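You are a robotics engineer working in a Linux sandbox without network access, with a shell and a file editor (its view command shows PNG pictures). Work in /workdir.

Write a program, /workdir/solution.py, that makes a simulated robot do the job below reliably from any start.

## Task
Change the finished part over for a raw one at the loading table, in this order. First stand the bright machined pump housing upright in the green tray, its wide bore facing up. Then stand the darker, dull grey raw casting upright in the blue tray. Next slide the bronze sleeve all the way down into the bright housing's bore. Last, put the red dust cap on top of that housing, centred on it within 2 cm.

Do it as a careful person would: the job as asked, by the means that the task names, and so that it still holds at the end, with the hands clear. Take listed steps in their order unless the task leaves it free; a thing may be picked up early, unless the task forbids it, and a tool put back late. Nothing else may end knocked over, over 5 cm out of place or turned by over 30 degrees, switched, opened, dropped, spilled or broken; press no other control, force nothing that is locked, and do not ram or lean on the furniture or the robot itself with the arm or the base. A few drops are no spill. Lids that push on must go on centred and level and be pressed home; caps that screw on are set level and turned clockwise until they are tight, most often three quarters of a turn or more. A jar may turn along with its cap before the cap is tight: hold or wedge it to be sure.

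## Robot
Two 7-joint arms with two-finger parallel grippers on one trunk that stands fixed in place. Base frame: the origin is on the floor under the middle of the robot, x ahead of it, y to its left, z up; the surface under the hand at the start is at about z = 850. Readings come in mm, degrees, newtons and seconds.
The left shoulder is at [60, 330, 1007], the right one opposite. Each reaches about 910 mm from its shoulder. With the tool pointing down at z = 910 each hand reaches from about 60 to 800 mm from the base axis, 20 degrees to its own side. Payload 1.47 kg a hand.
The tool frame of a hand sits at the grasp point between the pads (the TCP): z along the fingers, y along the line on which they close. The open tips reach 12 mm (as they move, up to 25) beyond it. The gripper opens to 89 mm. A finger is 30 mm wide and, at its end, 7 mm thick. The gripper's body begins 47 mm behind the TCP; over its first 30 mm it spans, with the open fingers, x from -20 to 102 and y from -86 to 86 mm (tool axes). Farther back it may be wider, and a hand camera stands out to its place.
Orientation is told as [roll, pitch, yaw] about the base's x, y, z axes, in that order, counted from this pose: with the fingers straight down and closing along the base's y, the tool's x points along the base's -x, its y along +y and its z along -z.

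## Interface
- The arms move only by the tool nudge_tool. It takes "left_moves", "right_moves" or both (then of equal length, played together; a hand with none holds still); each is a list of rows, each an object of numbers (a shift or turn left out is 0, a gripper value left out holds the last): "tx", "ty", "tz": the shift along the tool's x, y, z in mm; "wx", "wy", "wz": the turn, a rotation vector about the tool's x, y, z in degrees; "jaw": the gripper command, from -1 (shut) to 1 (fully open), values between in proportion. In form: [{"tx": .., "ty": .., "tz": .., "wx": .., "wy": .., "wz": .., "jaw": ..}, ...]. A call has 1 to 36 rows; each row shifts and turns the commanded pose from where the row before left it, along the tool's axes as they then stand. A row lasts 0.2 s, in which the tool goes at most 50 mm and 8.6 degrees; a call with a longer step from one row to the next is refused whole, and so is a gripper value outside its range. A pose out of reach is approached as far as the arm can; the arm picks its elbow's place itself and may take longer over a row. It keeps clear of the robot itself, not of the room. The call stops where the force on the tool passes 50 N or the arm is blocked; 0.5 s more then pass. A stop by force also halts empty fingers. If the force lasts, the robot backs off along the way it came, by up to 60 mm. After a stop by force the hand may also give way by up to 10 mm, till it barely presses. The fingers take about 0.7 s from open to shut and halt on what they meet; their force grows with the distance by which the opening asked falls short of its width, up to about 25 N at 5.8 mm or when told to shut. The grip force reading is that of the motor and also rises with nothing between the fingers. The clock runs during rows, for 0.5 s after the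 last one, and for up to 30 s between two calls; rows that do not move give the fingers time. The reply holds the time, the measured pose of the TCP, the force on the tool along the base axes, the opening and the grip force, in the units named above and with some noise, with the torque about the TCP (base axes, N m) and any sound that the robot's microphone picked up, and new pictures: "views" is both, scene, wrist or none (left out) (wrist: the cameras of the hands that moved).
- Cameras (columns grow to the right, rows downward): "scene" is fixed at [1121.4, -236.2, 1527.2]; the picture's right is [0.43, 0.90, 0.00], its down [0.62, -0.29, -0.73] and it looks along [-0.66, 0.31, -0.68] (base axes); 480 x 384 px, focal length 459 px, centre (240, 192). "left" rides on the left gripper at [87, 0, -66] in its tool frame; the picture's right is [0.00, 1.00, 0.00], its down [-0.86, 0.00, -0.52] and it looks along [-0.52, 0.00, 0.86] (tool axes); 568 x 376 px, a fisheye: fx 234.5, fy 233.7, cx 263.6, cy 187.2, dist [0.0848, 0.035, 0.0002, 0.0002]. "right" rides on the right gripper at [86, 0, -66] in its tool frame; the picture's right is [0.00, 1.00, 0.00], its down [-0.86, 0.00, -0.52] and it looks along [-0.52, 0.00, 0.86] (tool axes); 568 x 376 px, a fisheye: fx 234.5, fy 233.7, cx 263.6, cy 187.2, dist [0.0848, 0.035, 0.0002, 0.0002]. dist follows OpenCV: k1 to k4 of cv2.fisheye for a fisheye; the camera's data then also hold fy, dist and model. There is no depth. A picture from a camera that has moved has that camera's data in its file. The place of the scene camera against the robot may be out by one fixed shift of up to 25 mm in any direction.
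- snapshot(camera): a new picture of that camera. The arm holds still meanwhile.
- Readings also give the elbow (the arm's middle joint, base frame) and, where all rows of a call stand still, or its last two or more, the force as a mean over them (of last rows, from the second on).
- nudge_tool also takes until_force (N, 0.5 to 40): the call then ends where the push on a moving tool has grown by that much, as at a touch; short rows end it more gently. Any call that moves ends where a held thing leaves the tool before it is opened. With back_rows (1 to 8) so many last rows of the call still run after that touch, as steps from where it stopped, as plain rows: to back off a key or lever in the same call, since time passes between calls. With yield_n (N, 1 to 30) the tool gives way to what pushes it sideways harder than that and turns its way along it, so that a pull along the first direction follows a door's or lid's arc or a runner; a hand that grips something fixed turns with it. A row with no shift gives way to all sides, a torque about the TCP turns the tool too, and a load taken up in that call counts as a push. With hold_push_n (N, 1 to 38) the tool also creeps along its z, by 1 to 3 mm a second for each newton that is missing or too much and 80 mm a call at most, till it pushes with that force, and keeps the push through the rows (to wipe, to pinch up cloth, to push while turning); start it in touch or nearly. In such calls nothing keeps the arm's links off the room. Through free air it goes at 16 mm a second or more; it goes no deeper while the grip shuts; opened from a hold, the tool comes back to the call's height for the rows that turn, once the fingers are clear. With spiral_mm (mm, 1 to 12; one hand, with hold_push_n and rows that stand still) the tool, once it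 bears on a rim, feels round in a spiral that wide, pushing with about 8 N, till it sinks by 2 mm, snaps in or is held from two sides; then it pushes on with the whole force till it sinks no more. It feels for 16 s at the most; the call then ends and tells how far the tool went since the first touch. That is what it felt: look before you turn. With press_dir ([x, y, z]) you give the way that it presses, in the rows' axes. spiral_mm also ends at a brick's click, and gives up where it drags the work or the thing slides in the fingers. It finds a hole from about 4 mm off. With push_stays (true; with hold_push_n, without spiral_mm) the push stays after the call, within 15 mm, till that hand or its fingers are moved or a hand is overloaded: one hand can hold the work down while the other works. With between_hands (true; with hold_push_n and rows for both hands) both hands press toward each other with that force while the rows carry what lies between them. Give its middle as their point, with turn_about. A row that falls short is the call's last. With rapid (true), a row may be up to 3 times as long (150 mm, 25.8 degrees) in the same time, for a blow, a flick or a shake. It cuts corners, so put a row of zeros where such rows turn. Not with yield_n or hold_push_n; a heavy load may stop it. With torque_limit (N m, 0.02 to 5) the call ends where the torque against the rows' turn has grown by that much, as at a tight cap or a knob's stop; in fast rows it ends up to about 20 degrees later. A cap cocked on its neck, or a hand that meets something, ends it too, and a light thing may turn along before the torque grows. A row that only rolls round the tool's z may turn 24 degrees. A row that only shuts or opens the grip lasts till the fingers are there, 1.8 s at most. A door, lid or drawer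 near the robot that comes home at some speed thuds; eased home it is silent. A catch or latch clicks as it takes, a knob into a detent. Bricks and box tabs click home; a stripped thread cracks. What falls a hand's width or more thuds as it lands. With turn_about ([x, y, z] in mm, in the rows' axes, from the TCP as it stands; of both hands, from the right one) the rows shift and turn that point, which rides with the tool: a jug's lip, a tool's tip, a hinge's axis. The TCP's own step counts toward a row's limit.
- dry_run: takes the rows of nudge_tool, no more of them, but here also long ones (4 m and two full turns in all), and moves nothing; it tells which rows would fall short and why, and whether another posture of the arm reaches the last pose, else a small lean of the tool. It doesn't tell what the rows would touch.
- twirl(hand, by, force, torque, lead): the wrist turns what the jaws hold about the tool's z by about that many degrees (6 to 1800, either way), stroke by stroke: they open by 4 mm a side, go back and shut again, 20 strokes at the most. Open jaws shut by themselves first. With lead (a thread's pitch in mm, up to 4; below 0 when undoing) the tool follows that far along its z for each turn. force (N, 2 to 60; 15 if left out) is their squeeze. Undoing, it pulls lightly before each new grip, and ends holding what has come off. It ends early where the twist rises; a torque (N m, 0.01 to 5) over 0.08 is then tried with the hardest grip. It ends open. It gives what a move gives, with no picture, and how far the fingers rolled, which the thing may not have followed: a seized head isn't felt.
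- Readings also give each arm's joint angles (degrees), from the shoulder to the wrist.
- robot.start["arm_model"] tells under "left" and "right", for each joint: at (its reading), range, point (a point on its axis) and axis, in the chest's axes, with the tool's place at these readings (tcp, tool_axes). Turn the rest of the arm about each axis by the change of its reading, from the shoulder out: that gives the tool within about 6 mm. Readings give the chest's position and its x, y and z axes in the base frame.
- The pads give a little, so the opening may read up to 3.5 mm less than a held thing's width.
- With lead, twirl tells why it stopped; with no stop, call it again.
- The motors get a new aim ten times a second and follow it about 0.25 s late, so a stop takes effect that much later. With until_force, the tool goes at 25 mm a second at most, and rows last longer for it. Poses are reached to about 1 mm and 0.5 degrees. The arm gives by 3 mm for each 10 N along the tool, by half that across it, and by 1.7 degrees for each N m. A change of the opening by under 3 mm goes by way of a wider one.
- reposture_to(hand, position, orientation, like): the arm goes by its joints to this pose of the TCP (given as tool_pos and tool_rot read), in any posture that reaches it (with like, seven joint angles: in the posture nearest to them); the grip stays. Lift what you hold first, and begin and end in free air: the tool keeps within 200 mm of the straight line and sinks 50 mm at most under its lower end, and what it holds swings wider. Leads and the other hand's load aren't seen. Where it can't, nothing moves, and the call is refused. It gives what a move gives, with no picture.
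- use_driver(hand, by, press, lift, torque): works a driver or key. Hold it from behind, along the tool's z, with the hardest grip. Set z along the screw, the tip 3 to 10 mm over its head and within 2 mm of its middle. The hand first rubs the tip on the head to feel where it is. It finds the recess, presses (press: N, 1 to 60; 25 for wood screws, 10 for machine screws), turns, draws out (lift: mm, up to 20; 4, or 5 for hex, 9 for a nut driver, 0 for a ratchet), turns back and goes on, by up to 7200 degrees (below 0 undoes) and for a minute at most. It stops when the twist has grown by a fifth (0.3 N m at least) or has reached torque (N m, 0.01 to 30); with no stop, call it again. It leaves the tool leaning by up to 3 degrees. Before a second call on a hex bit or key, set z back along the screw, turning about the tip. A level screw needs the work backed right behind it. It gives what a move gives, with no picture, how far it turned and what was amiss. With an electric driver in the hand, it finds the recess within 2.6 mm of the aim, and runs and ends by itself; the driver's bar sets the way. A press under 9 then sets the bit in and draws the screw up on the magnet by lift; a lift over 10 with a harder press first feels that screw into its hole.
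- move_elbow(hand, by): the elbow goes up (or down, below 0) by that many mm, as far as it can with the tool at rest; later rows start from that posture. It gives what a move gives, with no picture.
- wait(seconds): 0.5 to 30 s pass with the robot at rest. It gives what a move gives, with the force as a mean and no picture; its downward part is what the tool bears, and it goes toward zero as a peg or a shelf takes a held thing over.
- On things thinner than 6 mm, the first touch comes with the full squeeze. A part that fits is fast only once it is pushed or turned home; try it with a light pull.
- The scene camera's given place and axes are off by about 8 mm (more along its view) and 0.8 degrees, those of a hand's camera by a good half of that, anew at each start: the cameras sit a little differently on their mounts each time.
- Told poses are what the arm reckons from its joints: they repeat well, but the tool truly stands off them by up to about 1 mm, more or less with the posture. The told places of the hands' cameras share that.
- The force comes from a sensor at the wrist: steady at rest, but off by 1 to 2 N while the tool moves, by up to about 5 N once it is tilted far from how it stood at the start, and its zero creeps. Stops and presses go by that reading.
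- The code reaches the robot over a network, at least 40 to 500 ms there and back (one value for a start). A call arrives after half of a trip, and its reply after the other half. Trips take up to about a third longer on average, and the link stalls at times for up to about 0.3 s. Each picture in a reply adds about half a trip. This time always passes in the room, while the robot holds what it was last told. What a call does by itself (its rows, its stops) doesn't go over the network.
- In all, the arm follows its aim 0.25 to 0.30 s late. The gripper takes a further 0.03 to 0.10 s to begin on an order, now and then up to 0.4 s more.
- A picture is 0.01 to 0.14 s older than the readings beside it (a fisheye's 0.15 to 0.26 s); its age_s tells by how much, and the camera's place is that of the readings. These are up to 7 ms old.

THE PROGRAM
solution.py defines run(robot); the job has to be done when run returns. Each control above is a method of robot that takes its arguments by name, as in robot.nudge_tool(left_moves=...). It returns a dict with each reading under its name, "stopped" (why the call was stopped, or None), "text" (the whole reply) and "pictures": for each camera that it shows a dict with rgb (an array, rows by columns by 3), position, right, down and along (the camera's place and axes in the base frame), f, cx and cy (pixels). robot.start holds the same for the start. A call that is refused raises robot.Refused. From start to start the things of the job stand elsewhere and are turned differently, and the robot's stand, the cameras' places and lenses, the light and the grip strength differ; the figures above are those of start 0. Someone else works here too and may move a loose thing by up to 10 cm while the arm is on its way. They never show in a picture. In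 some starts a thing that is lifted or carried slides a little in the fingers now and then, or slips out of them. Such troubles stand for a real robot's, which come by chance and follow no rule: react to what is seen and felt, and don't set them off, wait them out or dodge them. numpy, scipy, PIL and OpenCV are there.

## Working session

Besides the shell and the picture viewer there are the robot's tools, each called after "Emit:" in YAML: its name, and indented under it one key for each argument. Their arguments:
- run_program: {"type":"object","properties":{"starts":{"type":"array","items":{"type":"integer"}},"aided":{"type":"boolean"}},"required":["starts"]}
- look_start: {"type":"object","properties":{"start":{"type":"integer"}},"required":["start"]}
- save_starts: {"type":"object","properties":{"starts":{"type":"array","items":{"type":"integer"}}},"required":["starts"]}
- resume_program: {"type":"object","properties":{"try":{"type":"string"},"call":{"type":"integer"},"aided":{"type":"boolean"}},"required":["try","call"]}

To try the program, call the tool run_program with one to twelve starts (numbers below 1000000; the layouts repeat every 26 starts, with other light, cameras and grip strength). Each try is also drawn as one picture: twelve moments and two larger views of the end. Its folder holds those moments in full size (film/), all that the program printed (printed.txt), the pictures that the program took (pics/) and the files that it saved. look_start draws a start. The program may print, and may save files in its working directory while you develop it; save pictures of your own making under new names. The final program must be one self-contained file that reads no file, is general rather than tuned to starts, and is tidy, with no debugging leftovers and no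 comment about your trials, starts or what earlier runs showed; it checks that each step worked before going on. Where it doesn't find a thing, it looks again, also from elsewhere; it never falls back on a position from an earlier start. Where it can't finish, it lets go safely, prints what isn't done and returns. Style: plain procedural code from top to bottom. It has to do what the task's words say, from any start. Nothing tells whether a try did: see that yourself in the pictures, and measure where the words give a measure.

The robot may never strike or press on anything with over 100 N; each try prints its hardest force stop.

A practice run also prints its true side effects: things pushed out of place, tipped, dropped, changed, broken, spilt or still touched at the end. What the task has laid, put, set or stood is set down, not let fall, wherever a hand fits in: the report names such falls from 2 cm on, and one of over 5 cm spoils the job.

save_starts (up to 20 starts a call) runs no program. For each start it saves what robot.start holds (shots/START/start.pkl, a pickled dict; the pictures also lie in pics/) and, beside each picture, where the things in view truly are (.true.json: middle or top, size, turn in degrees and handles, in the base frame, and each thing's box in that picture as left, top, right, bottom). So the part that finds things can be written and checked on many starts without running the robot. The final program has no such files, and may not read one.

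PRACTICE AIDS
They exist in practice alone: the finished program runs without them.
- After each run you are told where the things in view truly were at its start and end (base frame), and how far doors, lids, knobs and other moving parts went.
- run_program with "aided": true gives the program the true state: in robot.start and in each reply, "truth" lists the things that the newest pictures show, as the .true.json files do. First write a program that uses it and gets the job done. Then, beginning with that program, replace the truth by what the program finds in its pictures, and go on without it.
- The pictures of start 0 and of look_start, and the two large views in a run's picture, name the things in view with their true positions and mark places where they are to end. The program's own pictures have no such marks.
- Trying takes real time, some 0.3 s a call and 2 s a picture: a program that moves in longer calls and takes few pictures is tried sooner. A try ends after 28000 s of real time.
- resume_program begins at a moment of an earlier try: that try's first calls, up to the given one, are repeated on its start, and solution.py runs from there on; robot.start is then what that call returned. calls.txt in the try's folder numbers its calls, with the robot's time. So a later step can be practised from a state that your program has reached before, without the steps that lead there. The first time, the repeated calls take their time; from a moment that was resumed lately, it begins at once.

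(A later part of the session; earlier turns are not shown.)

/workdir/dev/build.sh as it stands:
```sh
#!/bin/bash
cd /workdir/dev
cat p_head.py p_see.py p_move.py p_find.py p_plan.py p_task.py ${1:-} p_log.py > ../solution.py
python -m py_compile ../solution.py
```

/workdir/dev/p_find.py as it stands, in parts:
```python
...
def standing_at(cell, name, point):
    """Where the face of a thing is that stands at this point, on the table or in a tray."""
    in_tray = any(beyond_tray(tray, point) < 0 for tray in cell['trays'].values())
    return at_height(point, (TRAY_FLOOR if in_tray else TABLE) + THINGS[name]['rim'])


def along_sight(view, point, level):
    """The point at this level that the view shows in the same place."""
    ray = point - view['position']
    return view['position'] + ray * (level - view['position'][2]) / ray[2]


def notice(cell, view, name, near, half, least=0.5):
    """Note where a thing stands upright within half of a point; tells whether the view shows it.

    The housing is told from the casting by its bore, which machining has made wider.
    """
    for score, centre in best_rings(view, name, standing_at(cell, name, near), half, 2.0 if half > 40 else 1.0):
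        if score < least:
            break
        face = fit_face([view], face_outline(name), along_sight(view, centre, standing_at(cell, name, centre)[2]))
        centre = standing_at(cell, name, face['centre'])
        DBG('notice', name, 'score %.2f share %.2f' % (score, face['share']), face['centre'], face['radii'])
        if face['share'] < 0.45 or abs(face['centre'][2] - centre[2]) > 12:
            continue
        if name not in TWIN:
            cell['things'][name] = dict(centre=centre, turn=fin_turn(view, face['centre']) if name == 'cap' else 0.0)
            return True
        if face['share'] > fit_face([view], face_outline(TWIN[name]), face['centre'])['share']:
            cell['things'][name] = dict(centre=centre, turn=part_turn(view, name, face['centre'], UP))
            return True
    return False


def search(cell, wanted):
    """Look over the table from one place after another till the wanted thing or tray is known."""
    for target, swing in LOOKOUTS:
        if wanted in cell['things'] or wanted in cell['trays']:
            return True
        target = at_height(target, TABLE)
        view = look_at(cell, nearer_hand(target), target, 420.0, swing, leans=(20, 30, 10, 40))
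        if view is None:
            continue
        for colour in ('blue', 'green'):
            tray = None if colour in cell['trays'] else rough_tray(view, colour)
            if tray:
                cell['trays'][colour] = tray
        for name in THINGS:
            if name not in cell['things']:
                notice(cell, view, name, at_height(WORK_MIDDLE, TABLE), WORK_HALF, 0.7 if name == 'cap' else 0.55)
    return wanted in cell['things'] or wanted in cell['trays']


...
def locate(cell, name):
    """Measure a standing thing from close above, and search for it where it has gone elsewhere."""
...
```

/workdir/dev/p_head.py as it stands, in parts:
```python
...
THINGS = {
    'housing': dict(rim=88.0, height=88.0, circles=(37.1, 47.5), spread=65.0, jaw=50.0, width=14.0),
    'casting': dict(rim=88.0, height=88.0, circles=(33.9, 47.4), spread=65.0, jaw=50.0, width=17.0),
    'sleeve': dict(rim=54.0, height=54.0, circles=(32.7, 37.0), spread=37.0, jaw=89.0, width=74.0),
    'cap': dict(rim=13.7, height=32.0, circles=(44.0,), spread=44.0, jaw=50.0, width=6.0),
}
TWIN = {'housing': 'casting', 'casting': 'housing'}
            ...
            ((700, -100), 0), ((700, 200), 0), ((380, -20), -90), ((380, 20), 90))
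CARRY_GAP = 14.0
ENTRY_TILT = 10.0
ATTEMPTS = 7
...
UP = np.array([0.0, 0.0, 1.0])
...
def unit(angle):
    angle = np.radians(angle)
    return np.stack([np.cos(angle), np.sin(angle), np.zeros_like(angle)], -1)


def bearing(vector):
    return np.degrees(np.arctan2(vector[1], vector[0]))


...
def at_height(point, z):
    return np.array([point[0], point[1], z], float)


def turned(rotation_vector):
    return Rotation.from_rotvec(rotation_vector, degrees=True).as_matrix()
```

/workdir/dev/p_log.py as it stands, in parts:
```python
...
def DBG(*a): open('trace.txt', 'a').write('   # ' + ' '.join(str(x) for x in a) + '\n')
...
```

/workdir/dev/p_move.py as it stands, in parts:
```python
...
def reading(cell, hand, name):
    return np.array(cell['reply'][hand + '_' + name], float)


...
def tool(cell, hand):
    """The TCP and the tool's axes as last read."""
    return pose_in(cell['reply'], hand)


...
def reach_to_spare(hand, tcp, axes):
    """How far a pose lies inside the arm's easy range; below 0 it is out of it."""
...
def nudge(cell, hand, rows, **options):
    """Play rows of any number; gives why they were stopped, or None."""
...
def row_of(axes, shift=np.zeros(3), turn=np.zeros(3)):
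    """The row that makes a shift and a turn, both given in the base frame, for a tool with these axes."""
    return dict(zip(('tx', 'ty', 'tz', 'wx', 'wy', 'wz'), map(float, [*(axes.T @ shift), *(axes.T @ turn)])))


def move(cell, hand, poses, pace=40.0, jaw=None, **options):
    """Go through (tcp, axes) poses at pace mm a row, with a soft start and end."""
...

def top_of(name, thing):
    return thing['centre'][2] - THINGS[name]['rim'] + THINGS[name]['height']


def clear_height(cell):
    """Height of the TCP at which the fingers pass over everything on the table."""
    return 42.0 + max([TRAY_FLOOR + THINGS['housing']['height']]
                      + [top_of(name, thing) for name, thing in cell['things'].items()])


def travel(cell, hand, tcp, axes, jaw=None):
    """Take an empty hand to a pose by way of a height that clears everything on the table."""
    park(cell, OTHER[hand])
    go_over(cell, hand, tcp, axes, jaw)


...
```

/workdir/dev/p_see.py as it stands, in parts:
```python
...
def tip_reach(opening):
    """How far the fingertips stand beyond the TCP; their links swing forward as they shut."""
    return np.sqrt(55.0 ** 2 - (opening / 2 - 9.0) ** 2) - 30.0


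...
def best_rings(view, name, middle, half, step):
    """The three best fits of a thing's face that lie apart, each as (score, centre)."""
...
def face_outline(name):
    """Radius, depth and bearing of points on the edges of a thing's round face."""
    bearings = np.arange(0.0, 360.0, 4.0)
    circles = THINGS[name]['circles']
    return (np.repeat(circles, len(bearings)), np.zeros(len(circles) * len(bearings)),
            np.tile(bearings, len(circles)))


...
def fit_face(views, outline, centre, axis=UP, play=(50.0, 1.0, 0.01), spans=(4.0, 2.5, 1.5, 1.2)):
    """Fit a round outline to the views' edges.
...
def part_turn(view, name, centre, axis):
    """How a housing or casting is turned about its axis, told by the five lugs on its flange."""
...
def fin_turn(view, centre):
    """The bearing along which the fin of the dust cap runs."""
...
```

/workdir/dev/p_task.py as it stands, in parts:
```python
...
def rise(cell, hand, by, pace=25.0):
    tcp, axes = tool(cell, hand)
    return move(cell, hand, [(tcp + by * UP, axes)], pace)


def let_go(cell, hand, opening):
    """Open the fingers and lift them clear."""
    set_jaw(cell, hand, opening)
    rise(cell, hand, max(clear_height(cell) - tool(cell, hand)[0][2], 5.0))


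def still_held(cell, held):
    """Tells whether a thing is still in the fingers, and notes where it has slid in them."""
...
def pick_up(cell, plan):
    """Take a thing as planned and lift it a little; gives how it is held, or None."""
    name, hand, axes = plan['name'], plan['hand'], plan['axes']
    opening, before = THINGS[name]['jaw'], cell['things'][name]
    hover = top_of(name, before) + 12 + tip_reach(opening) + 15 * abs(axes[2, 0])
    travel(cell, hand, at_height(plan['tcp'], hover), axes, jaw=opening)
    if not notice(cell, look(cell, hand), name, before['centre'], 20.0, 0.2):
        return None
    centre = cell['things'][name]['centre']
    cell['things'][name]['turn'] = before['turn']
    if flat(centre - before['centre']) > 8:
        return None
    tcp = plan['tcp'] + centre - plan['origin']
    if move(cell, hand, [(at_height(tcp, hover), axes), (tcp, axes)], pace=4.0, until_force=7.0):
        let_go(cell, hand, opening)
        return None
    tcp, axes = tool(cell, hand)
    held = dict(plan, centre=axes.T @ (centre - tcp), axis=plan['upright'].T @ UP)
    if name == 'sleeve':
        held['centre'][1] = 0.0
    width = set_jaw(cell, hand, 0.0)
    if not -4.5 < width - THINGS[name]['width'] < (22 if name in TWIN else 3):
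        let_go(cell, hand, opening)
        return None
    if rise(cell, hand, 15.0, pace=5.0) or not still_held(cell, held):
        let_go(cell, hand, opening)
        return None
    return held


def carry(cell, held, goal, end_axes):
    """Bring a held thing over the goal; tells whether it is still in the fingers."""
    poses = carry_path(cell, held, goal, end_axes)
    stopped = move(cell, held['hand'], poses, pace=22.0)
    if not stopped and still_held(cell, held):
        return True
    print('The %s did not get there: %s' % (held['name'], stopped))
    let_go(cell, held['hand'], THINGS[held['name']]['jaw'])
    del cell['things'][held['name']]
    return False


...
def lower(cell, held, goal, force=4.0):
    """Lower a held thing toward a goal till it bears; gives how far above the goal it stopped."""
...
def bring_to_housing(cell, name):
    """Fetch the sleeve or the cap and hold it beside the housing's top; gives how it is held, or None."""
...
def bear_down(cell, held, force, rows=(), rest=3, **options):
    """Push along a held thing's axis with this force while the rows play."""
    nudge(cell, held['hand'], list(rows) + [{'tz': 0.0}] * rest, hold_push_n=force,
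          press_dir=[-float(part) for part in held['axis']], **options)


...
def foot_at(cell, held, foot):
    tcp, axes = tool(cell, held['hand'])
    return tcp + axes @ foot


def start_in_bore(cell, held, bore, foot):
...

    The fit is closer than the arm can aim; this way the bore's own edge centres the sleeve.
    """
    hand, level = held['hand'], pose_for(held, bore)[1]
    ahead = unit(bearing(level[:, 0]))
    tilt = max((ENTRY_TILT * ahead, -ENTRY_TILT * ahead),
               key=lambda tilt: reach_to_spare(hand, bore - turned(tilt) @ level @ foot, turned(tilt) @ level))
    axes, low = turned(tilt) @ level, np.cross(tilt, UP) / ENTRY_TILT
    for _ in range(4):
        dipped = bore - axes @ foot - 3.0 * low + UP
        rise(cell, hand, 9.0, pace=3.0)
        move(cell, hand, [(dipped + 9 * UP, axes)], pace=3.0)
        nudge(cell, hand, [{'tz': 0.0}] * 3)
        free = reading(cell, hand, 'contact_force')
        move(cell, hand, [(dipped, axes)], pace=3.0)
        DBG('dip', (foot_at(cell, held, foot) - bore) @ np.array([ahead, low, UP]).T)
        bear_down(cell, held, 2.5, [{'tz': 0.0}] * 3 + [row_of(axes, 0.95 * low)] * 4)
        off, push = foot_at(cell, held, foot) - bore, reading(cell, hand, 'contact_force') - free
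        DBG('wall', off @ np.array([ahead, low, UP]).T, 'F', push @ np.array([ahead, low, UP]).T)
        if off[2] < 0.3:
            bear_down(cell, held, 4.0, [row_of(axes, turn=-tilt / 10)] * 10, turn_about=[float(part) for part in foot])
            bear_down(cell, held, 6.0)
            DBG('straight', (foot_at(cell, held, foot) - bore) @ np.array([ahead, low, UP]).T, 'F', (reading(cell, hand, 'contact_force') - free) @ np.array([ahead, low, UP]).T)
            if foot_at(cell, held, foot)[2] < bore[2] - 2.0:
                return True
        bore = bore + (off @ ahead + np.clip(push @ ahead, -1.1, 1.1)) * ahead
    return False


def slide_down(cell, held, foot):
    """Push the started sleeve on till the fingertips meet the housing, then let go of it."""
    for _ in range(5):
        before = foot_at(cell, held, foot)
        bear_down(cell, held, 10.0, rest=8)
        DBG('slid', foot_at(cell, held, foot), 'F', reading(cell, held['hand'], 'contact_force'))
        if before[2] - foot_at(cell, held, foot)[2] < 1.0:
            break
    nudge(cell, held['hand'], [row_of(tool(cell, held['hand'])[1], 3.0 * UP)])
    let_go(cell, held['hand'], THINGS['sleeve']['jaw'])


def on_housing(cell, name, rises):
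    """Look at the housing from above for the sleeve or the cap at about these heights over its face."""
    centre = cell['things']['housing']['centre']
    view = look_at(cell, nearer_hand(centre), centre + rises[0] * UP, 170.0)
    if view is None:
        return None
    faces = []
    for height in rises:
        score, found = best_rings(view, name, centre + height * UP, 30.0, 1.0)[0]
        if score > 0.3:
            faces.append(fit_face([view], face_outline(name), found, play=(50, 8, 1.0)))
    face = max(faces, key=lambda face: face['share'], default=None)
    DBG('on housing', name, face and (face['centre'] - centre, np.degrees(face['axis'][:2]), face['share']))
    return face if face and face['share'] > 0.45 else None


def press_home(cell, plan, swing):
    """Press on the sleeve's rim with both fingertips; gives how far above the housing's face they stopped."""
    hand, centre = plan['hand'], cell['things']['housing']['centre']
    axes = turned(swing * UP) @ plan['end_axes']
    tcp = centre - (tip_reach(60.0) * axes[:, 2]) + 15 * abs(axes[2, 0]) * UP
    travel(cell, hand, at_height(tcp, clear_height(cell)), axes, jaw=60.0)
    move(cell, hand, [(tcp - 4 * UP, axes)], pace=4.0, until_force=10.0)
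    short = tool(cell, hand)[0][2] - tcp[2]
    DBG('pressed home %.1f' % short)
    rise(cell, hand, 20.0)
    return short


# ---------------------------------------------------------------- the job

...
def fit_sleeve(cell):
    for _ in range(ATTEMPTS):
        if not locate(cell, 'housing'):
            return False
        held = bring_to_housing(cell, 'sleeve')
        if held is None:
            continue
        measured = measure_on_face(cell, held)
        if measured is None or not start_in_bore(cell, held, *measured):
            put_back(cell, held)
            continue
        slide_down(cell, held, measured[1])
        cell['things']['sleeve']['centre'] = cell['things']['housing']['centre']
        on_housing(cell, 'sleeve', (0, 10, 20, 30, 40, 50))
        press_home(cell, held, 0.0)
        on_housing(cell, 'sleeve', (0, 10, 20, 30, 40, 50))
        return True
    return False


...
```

```bash
cd /workdir/dev; grep -n -A14 '# wall' ../runs/018_start3/trace.txt | cut -c1-170; echo; grep -B7 -A8 'left the tool' ../runs/018_start4/trace.txt | cut -c1-170;  echo; grep -B4 -A8 'left the tool' ../runs/018_start7/trace.txt | cut -c1-170; echo; grep -B3 -A6 'held casting' ../runs/018_start9/trace.txt | cut -c1-170
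```

```text
148:   # wall [ 0.6 -1.  -0.5] F [ 2.2 -1.   3.6]
149-93 t235 bear_down<start_in_bore<fit_sleeve l [590.3  40.4 983. ] [-164.9   -0.1    0.4] F[2.5, -0.3, -1.2] M[0.02, -0.01, -0.01] op74.1/28 el1243 J[  46   28  -24   7
150-94 t236 bear_down<start_in_bore<fit_sleeve l [590.3  40.3 982.9] [-165.    -0.     0.3] F[0.2, 0.2, 2.0] M[0.05, 0.0, 0.01] op74.1/28 el1243 J[  46   28  -24   79   1
151-   # straight [-0.8  0.  -2.4] F [-0.2  0.6  7.3]
152-95 t239 bear_down<slide_down<fit_sleeve l [590.3  40.3 982.6] [-165.    -0.     0.4] F[-1.0, 0.7, 5.0] M[0.05, 0.0, -0.02] op74.1/28 el1243 J[  46   28  -24   79   12
153-   # slid [589.2  40.  939.3] F [-1.   0.7  5. ]
154-96 t240 slide_down<fit_sleeve l [590.3  40.3 982.5] [-165.    -0.     0.4] F[0.2, 0.0, 1.0] M[0.02, -0.06, -0.03] op74.1/28 el1243 J[  46   28  -24   79   12   75 -14
155-97 t242 set_jaw<let_go<slide_down<fit_slee l [590.3  40.3 982.5] [-165.     0.1    0.3] F[0.2, -0.3, 0.0] M[0.03, 0.02, 0.0] op88.9/0 el1243 J[  46   28  -24   79   1
156-98 t243 rise<let_go<slide_down<fit_sleeve l [590.3  40.3 986.8] [-165.    -0.     0.4] F[0.2, 0.2, -0.1] M[-0.03, 0.01, -0.01] op88.9/0 el1243 J[  46   28  -24   79  
157-99 t248 travel<look_at<on_housing<fit_slee l [ 548.5   61.2 1016.3] [-28.8  24.9   0. ] F[1.0, -0.4, -0.3] M[0.04, 0.12, -0.03] op88.9/0 el1301 J[ 63  -2 -34 119  -2 
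158-100 t249 look<look_at<on_housing<fit_sleeve l [ 548.7   61.3 1016.2] [-28.7  24.8   0. ] F[0.8, 0.0, -0.1] M[0.01, 0.11, -0.05] op88.9/0 el1301 J[ 63  -1 -34 119  -1 
159-      TRUE machined pump housing ([565.0, 73.0, 898.0], -51.0, 0)
160-      TRUE bronze sleeve ([566.0, 76.0, 966.0], -21.0, 2)
161-   # on housing sleeve None
162-101 t255 travel<press_home<fit_sleeve l [587.9  39.2 983.4] [-165.2   -0.     0. ] F[0.1, -0.3, 0.8] M[0.03, 0.0, 0.0] op59.7/0 el1244 J[  46   28  -24   79   11   75

   # notice housing score 0.69 share 0.88 [ 653.5 -184.7  942.9] [37.1 47.6]
34 t88 pick_up r [ 686.8 -211.3  934.3] [51.   0.1 -0.1] F[-0.3, 0.3, -0.5] M[-0.04, -0.04, 0.01] op50.0/0 el1216 J[ 11  35  -1  73   0  71 -40] 
35 t90 set_jaw<pick_up r [ 685.8 -210.5  934.4] [51.1  0.1  0.1] F[-3.1, 0.5, -0.3] M[-0.03, -0.02, 0.05] op13.3/28 el1216 J[ 11  35  -1  73   0  72 -41] 
36 t92 rise<pick_up r [ 686.8 -211.2  949.1] [51.1 -0.1 -0.3] F[0.1, 0.7, -9.4] M[-0.35, -0.32, -0.01] op13.3/28 el1217 J[ 11  35  -1  71   0  74 -40] 
37 t93 look<still_held<pick_up r [ 686.9 -211.4  949. ] [51.1 -0.1 -0.3] F[-0.2, 0.2, -10.0] M[-0.28, -0.35, 0.0] op13.3/28 el1217 J[ 11  35  -1  71   0  74 -40] 
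      TRUE machined pump housing ([653.0, -187.0, 912.0], -92.0, 1)
   # held housing [8.5 8.4 1.  1.  0.5 1.  0.5] moved [ 1.7 -0.   0.3] tilt [-0.4  1. ] at [ 655.3 -184.8  956.9]
38 t95 carry r [ 675.1 -162.9  980.5] [24.4 -0.2  0.3] F[0.0, 1.5, -0.3] M[-0.15, 0.02, 0.0] op0.0/22 el1217 J[ 17  35  -4  66   2  79 -10] stopped in row 8 (right hand):
39 t97 set_jaw<let_go<carry r [ 675.9 -165.4  980.3] [24.3 -0.2  0.2] F[-0.4, -0.1, -0.2] M[0.02, -0.06, 0.0] op50.3/0 el1216 J[ 17  35  -4  66   2  79 -10] 
40 t98 rise<let_go<carry r [ 675.6 -165.4  985.8] [24.3 -0.1  0.2] F[-0.4, -0.3, -0.6] M[0.03, -0.06, 0.0] op50.3/0 el1217 J[ 17  35  -4  65   2  80 -10] 
41 t102 park<travel<look_at<locate_tray r [ 293.2 -563.8 1120.9] [-44.7  -0.2   0.1] F[-0.1, 0.5, -0.2] M[-0.06, -0.02, 0.0] op50.3/0 el1281 J[ -8 -32 -26 117 -13  92  14
42 t106 travel<look_at<locate_tray l [ 658.9  133.9 1088.5] [-18.1  25.    0.3] F[-0.1, 0.0, -0.3] M[0.0, -0.02, 0.01] op88.7/0 el1285 J[14 11  4 93 -2 51  1] 
43 t107 look<look_at<locate_tray l [ 658.9  134.3 1088.6] [-18.1  25.    0.2] F[0.0, -0.2, 0.0] M[0.03, 0.0, 0.02] op88.7/0 el1285 J[14 11  4 93 -2 51  1] 
      TRUE machined pump housing ([657.0, -188.0, 898.0], -88.0, 0)
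   # tray green (array([736.6, 109.2, 854. ]), 180.0)
   # notice housing score 0.64 share 0.37 [666.5 180.4 941. ] [37.1 47.4]

115 t284 rise<pick_up<bring_to_housing<fit_ l [335.3 116.9 906. ] [-106.1    0.1    0.1] F[0.1, -0.3, 0.1] M[0.05, 0.02, -0.01] op6.0/24 el1287 J[ 82 -26 -42 146 -21  55 
116 t285 look<still_held<pick_up<bring_to_h l [335.2 117.  905.7] [-106.1   -0.     0.1] F[0.2, -0.2, 0.2] M[0.03, 0.03, 0.0] op6.0/24 el1288 J[ 82 -26 -42 146 -21  55 -5
      TRUE dust cap ([335.0, 117.0, 881.0], 74.0, 0)
   # held cap [9.5 9.3 9.5 1.4 1.2 1.2 1.8] moved [-0.5  0.2  0.3] tilt [-0.3 -0.3] at [335.3 117.1 879.1]
117 t290 carry<bring_to_housing<fit_cap l [635.7 196.  994.4] [-106.2    0.3   -0.5] F[-0.4, -1.7, -0.2] M[0.2, -0.01, -0.01] op0.0/20 el1226 J[ 152  -37 -119   80  -31  
118 t292 set_jaw<let_go<carry<bring_to_hous l [635.5 197.3 995.7] [-106.     0.2   -0.4] F[0.2, -0.3, 0.1] M[0.05, 0.05, 0.0] op50.4/0 el1227 J[ 151  -37 -119   80  -31  
119 t293 rise<let_go<carry<bring_to_housing l [ 635.1  197.2 1001.2] [-106.1    0.2   -0.4] F[0.2, -0.2, -0.1] M[0.03, 0.03, -0.01] op50.4/0 el1227 J[ 151  -37 -119   79 
120 t297 travel<look_at<locate<fit_cap l [ 586.3  131.4 1014.8] [-20.6  25.1  -0.2] F[-0.1, 0.1, 0.3] M[-0.02, 0.02, -0.02] op88.8/0 el1300 J[ 131    1 -111  119    2   3
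121 t298 look<look_at<locate<fit_cap l [ 586.3  131.1 1015. ] [-20.7  25.2  -0.2] F[0.3, 0.0, -0.2] M[-0.01, 0.04, -0.01] op88.8/0 el1300 J[ 131    1 -111  119    2   37 
      TRUE dust cap ([630.0, 218.0, 870.0], 74.0, 0)
   # notice housing score 0.76 share 0.84 [628.  114.8 942. ] [37.3 47.3]
122 t302 park<travel<look_at<search<locate< l [ 291.8  562.1 1122.9] [45.3  0.1  0.3] F[0.1, -0.1, 0.0] M[0.01, 0.02, 0.0] op88.8/0 el1283 J[ 102   31 -157  117   11   92
123 t306 travel<look_at<search<locate<bring r [ 511.3 -133.4 1176. ] [23.7 20.  -0.3] F[-0.2, -0.4, 0.5] M[0.05, -0.01, 0.02] op88.8/0 el1304 J[  9 -12  12 101   3  70  -

61 t156 rise<pick_up l [586.6 240.3 951.7] [-39.1  -0.1   0.1] F[0.8, 1.6, 2.7] M[0.0, -0.09, -0.05] op16.8/26 el1280 J[ -5  13  16 103  -4  64 -26] 
62 t157 look<still_held<pick_up l [586.6 240.3 951.7] [-39.1  -0.    0.1] F[1.5, 1.5, 2.6] M[-0.01, -0.02, -0.08] op16.8/26 el1280 J[ -5  13  16 103  -4  64 -26] 
      TRUE raw casting ([559.0, 209.0, 898.0], -92.0, 0)
   # held casting [1.7 1.  1.6 0.9 1.  8.1 8.2] moved [  0.1   1.5 -17.3] tilt [-0.  -0.1] at [561.3 210.3 942. ]
63 t163 carry l [ 534.8 -105.5  995.4] [ 5.9 -0.6 -0.1] F[-0.2, 0.1, -10.3] M[0.37, -0.02, 0.0] op16.8/26 el1203 J[ 29  39  23  59 -14  84  55] 
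64 t164 look<still_held<carry l [ 534.9 -105.4  995.4] [ 5.9 -0.6 -0.1] F[0.0, 0.1, -10.2] M[0.38, 0.01, 0.0] op16.8/26 el1204 J[ 29  39  23  59 -14  84  55] 
      TRUE raw casting ([537.0, -146.0, 940.0], -47.0, 2)
   # held casting [7.6 7.5 7.6 0.7 0.7 0.4 0.9] moved [ 0.2 -0.3 -1.6] tilt [ 0.5 -1.4] at [ 538.4 -144.9  984.2]
65 t165 lower l [ 536.6 -104.4  995.8] [5.9 0.2 0. ] F[-0.2, 0.2, -10.0] M[0.37, -0.01, -0.01] op16.8/26 el1205 J[ 29  39  23  60 -14  84  55] 
66 t170 lower l [ 536.7 -104.6  953.7] [ 5.9  0.3 -0.1] F[-0.4, 0.2, -8.6] M[0.19, 0.04, -0.03] op16.8/26 el1206 J[ 28  38  22  68 -14  76  56] stopped in row 19 (left ha
   # lowered casting short 2.0
67 t172 set_jaw<let_go l [ 536.7 -104.8  953.6] [ 5.9  0.2 -0.2] F[0.0, 0.1, -0.1] M[-0.03, 0.0, 0.0] op49.6/0 el1206 J[ 28  38  22  68 -14  76  55] 
68 t173 rise<let_go l [ 536.6 -104.9  983.1] [ 5.8  0.2 -0.2] F[-0.1, 0.0, -0.3] M[0.0, -0.02, 0.0] op49.6/0 el1207 J[ 29  38  22  63 -14  81  55] 
69 t178 park<travel<look_at<locate_tray l [ 288.2  561.7 1122.9] [45.6 -0.1 -0.1] F[-0.1, 0.1, -0.2] M[-0.02, -0.02, 0.01] op49.6/0 el1282 J[-13 -32 -23 118 -12  92  13] 
```

```bash
cd /workdir/dev; cat > x_rock.py <<'EOF'


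def run(robot):
    cell = dict(robot=robot, reply=robot.start, mount={}, things={}, trays={})
    hand = 'left'
    tcp, axes = tool(cell, hand)
    held = dict(hand=hand, axis=np.array([0, 0, -1.0]))
    at = np.zeros(3)
    for x, y in ((0, 0), (1.3, 0), (-1.3, 0), (2.6, 0), (-2.6, 0), (0, 1.5), (0, -1.5)):
        off = axes @ [x, y, 0]
        bear_down(cell, held, 10.0, [row_of(axes, off - at)], rest=5, views='wrist')
        at = off
        DBG(x, y, axes.T @ (tool(cell, hand)[0] - tcp), axes.T @ reading(cell, hand, 'contact_force'), axes.T @ reading(cell, hand, 'moment') * 10)
        if tool(cell, hand)[0][2] < tcp[2] - 10: break
EOF
./build.sh x_rock.py; grep -A12 'on face' ../runs/018_start3/trace.txt | cut -c1-150
```

```text
   # on face H [588.5  39.8 942. ] [47.3] 1.00 S [ 1.1  0.3 43.3] [36.8] 1.00 expected [ 0.4  0.  42.7]
88 t224 rise<start_in_bore<fit_sleeve l [584.8  38.5 992.3] [-164.8   -0.1    0. ] F[0.4, -0.4, -4.8] M[0.06, 0.04, -0.01] op74.1/28 el1246 J[  48   2
89 t226 start_in_bore<fit_sleeve l [588.4  44.1 995.5] [-165.1    0.1    9.8] F[0.5, -0.3, -5.3] M[0.05, 0.06, -0.02] op74.1/28 el1263 J[  45   21  -2
90 t227 start_in_bore<fit_sleeve l [588.5  44.1 995.3] [-165.1    0.1    9.8] F[0.2, -0.4, -5.3] M[0.07, 0.03, -0.01] op74.1/28 el1263 J[  45   21  -2
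91 t229 start_in_bore<fit_sleeve l [589.1  44.4 985.5] [-165.2    0.4   10.2] F[-0.1, -0.7, -4.5] M[0.06, 0.02, -0.03] op74.1/28 el1262 J[  45   22  -
   # dip [-0.3 -3.1  0.8]
92 t232 bear_down<start_in_bore<fit_sleeve l [587.6  46.3 984.1] [-165.2    0.4   10.3] F[-1.7, -1.9, -1.7] M[0.0, 0.04, -0.02] op74.1/29 el1263 J[  4
   # wall [ 0.6 -1.  -0.5] F [ 2.2 -1.   3.6]
93 t235 bear_down<start_in_bore<fit_sleeve l [590.3  40.4 983. ] [-164.9   -0.1    0.4] F[2.5, -0.3, -1.2] M[0.02, -0.01, -0.01] op74.1/28 el1243 J[  
94 t236 bear_down<start_in_bore<fit_sleeve l [590.3  40.3 982.9] [-165.    -0.     0.3] F[0.2, 0.2, 2.0] M[0.05, 0.0, 0.01] op74.1/28 el1243 J[  46   
   # straight [-0.8  0.  -2.4] F [-0.2  0.6  7.3]
95 t239 bear_down<slide_down<fit_sleeve l [590.3  40.3 982.6] [-165.    -0.     0.4] F[-1.0, 0.7, 5.0] M[0.05, 0.0, -0.02] op74.1/28 el1243 J[  46   2
   # slid [589.2  40.  939.3] F [-1.   0.7  5. ]
```

Emit:
resume_program:
  try: "018_start3"
  call: 95
  aided: true

```text
start 3: the program ran to its end; ended at 253 s after 7 calls; force stops 0; side effects: sleeve is still touched; picture: runs/019_start3/film.png
truly, at the start (base frame, mm): machined pump housing middle [562.0, -186.0, 898.0], turned -90.0 degrees; green parts tray top [649.0, 110.0, 854.0], turned -90.0 degrees; raw casting middle [576.0, 179.0, 898.0], turned -90.0 degrees; blue parts tray top [605.0, -225.0, 854.0], turned -90.0 degrees; bronze sleeve middle [424.0, -141.0, 877.0], turned -90.0 degrees; dust cap middle [437.0, 143.0, 866.0], turned 165.0 degrees; parts tray middle [649.0, 110.0, 867.0], turned -90.0 degrees; parts tray middle [605.0, -225.0, 867.0], turned -90.0 degrees; sponge middle [480.0, 400.0, 866.0]
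truly, at the end (base frame, mm): machined pump housing middle [587.0, 38.0, 898.0], turned -104.0 degrees; green parts tray top [649.0, 110.0, 854.0], turned -90.0 degrees; raw casting middle [559.0, -173.0, 898.0], turned -15.0 degrees; blue parts tray top [605.0, -225.0, 854.0], turned -90.0 degrees; bronze sleeve middle [590.0, 38.0, 955.0], turned -75.0 degrees; No 1 housing's bore top [590.0, 38.0, 888.0], turned -110.0 degrees; dust cap middle [437.0, 143.0, 866.0], turned 165.0 degrees; parts tray middle [649.0, 110.0, 867.0], turned -90.0 degrees; parts tray middle [605.0, -225.0, 867.0], turned -90.0 degrees; left table drawer middle [532.0, 190.0, 726.0], slid to 0.0 (shut 0.0, open 320.0); sponge middle [480.0, 400.0, 866.0]
truly, parts that move: right table drawer slides from 0 (shut) to 320 (open) mm: 0 at the start, 0 to 0 on the way, 0 at the end; left table drawer slides from 0 (shut) to 320 (open) mm: 0 at the start, 0 to 0 on the way, 0 at the end
```

```bash
cd /workdir/dev; grep -E '^   #|TRUE (bron|mach)' ../runs/019*/trace.txt | cut -c1-190
```

```text
      TRUE machined pump housing ([585.0, 39.0, 898.0], -105.0, 0)
      TRUE bronze sleeve ([589.0, 40.0, 966.0], -75.0, 2)
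   # 0 0 [0.  0.  0.1] [ 0.7  0.9 -4.8] [-0.4 -0.1  0.2]
   # 1.3 0 [0.1 0.  0.2] [-1.8  0.  -4.2] [-0.2 -0.4  0.4]
   # -1.3 0 [ 0.  -0.1  0.4] [ 2.6  2.4 -5.7] [-1.1  0.4 -0. ]
      TRUE machined pump housing ([583.0, 39.0, 898.0], -105.0, 0)
      TRUE bronze sleeve ([586.0, 40.0, 957.0], -75.0, 0)
   # 2.6 0 [3.3 0.6 9.1] [-1.2  0.   7.1] [-1.   0.3  0.1]
      TRUE machined pump housing ([587.0, 38.0, 898.0], -104.0, 0)
      TRUE bronze sleeve ([590.0, 38.0, 959.0], -75.0, 1)
   # -2.6 0 [-0.9 -1.4  7.8] [ 4.4  1.9 -4.4] [-2.3  1.2  0.3]
      TRUE bronze sleeve ([590.0, 38.0, 958.0], -75.0, 1)
   # 0 1.5 [-0.7 -1.3  8.2] [-1.7 -4.3 -5.4] [-2.3  0.2  0.2]
      TRUE bronze sleeve ([590.0, 38.0, 955.0], -75.0, 0)
   # 0 -1.5 [-0.7 -1.8 11.1] [-0.8  0.8 -3.1] [-2.6  0.4  0.4]
```

```bash
cd /workdir/dev; python - <<'EOF'
s=open('p_find.py').read()
a=s.index("def notice("); b=s.index("def search(")
s=s[:a]+'''def likeness(name, face):
    """The share of a fitted outline that lies on edges, or 0 where its bore is not this part's.

    The housing is told from the casting by its bore, which machining has made wider.
    """
    if name in TWIN and abs(np.divide(*face['radii']) - np.divide(*THINGS[name]['circles'])) > 0.016:
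        return 0.0
    return face['share']


def notice(cell, view, name, near, half, least=0.5):
    """Note where a thing stands upright within half of a point; tells whether the view shows it."""
    for score, centre in best_rings(view, name, standing_at(cell, name, near), half, 2.0 if half > 40 else 1.0):
        if score < least:
            break
        face = fit_face([view], face_outline(name), along_sight(view, centre, standing_at(cell, name, centre)[2]))
        centre = standing_at(cell, name, face['centre'])
        DBG('notice', name, 'score %.2f share %.2f' % (score, face['share']), face['centre'], face['radii'])
        if likeness(name, face) < 0.45 or abs(face['centre'][2] - centre[2]) > 12:
            continue
        if name not in TWIN:
            cell['things'][name] = dict(centre=centre, turn=fin_turn(view, face['centre']) if name == 'cap' else 0.0)
            return True
        if face['share'] > likeness(TWIN[name], fit_face([view], face_outline(TWIN[name]), face['centre'])):
            cell['things'][name] = dict(centre=centre, turn=part_turn(view, name, face['centre'], UP))
            return True
    return False


'''+s[b:]
open('p_find.py','w').write(s)
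s=open('p_head.py').read()
s=s.replace("CARRY_GAP = 14.0","CARRY_GAP = 22.0")
open('p_head.py','w').write(s)

s=open('p_task.py').read()
s=s.replace('''    if rise(cell, hand, 15.0, pace=5.0) or not still_held(cell, held):
        let_go(cell, hand, opening)
        return None
    return held
''','''    gripped = held['centre']
    if rise(cell, hand, 15.0, pace=5.0) or not still_held(cell, held):
        let_go(cell, hand, opening)
        return None
    if np.linalg.norm(held['centre'] - gripped) > 6:
        DBG('regrip')
        move(cell, hand, [(tcp, axes)], pace=2.5, until_force=2.0)
        let_go(cell, hand, opening)
        return None
    return held
''')
s=s.replace('''    print('The %s did not get there: %s' % (held['name'], stopped))
    let_go(cell, held['hand'], THINGS[held['name']]['jaw'])
    del cell['things'][held['name']]
''','''    print('The %s did not get there: %s' % (held['name'], stopped))
    tcp, axes = tool(cell, held['hand'])
    cell['things'][held['name']]['centre'] = standing_at(cell, held['name'], tcp + axes @ held['centre'])
    let_go(cell, held['hand'], THINGS[held['name']]['jaw'])
''')
s=s.replace('''    for _ in range(4):
        dipped = bore - axes @ foot - 3.0 * low + UP
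''','''    side = 0.0
    for step in (0.0, 1.1, -1.1, 2.2, -2.2):
        dipped = bore + step * side * ahead - axes @ foot - 3.0 * low + UP
''')
s=s.replace('''        bore = bore + (off @ ahead + np.clip(push @ ahead, -1.1, 1.1)) * ahead
''','''        side = side or np.copysign(1.0, push @ ahead)
''')
a=s.index("def slide_down("); b=s.index("def on_housing(")
s=s[:a]+'''def slide_down(cell, held, bore, foot):
    """Push the started sleeve on till the fingertips meet the housing, rocking it where it binds; then let go."""
    hand = held['hand']
    axes = tool(cell, hand)[1]
    ahead = unit(bearing(axes[:, 0]))
    ahead *= np.copysign(1.0, (bore - foot_at(cell, held, foot)) @ ahead)
    rocks, rock = [2.2, -4.4, 2.2], 0.0
    for _ in range(8):
        before = tool(cell, hand)[0][2]
        bear_down(cell, held, 10.0, [row_of(axes, rock * ahead)], rest=7)
        tcp = tool(cell, hand)[0]
        DBG('slid', rock, foot_at(cell, held, foot) - bore, 'F', reading(cell, hand, 'contact_force'))
        binds = before - tcp[2] < 1.5
        if tcp[2] - tip_drop(axes, THINGS['sleeve']['width']) < bore[2] + 3 or (binds and not rocks):
            break
        rock = rocks.pop(0) if binds else 0.0
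    cell['things']['sleeve']['centre'] = foot_at(cell, held, foot) + 54 * UP
    nudge(cell, hand, [row_of(axes, 3.0 * UP)])
    let_go(cell, hand, THINGS['sleeve']['jaw'])


'''+s[b:]
a=s.index("def press_home("); b=s.index("# ---------------------------------------------------------------- the job")
s=s[:a]+'''def press_home(cell, held):
    """Press on the sleeve's rim with both fingertips till it is felt to be down; tells whether it is."""
    hand = held['hand']
    for swing in (0.0, 90.0, -90.0, 180.0, 0.0):
        face = on_housing(cell, 'sleeve', (0, 10, 20, 30, 40, 50)) if locate(cell, 'housing') else None
        if face is None:
            return False
        cell['things']['sleeve'] = dict(centre=face['centre'], turn=0.0)
        centre = cell['things']['housing']['centre']
        axes = turned(swing * UP) @ held['end_axes']
        tcp = at_height(centre - tip_reach(60.0) * axes[:, 2], centre[2] + tip_drop(axes, 60.0))
        if reach_to_spare(hand, tcp, axes) < 3:
            continue
        travel(cell, hand, at_height(tcp, clear_height(cell)), axes, jaw=60.0)
        move(cell, hand, [(tcp - 4 * UP, axes)], pace=4.0, until_force=10.0)
        proud = tool(cell, hand)[0][2] - tcp[2]
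        DBG('pressed home %.1f' % proud)
        rise(cell, hand, 20.0)
        if -2.5 < proud < 4.5:
            cell['things']['sleeve']['centre'] = centre + proud * UP
            return True
    return False


'''+s[b:]
a=s.index("        slide_down(cell, held, measured[1])"); b=s.index("def run(")
s=s[:a]+'''        slide_down(cell, held, *measured)
        if press_home(cell, held):
            return True
    return False


def fit_cap(cell):
    for _ in range(ATTEMPTS):
        if not locate(cell, 'housing'):
            return False
        held = bring_to_housing(cell, 'cap')
        if held is None:
            continue
        goal = cell['things']['housing']['centre'] + (THINGS['cap']['rim'] + 2) * UP
        short = lower(cell, held, goal, force=3.0)
        DBG('cap short %.1f' % short)
        cell['things']['cap']['centre'] = goal
        let_go(cell, held['hand'], THINGS['cap']['jaw'])
        face = on_housing(cell, 'cap', (15, 8, 22))
        if face and np.linalg.norm(face['centre'] - goal) < 10:
            return True
    return False


'''+s[b:]
open('p_task.py','w').write(s)
s=open('p_move.py').read()
s=s.replace('''def top_of(''','''def tip_drop(axes, opening):
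    """How far the lowest corner of the fingertips is below the TCP."""
    return -tip_reach(opening) * axes[2, 2] + 15 * abs(axes[2, 0]) + (opening / 2 + 7) * abs(axes[2, 1])


def top_of(''')
open('p_move.py','w').write(s)
EOF
./build.sh
```

```text
(no output)
```

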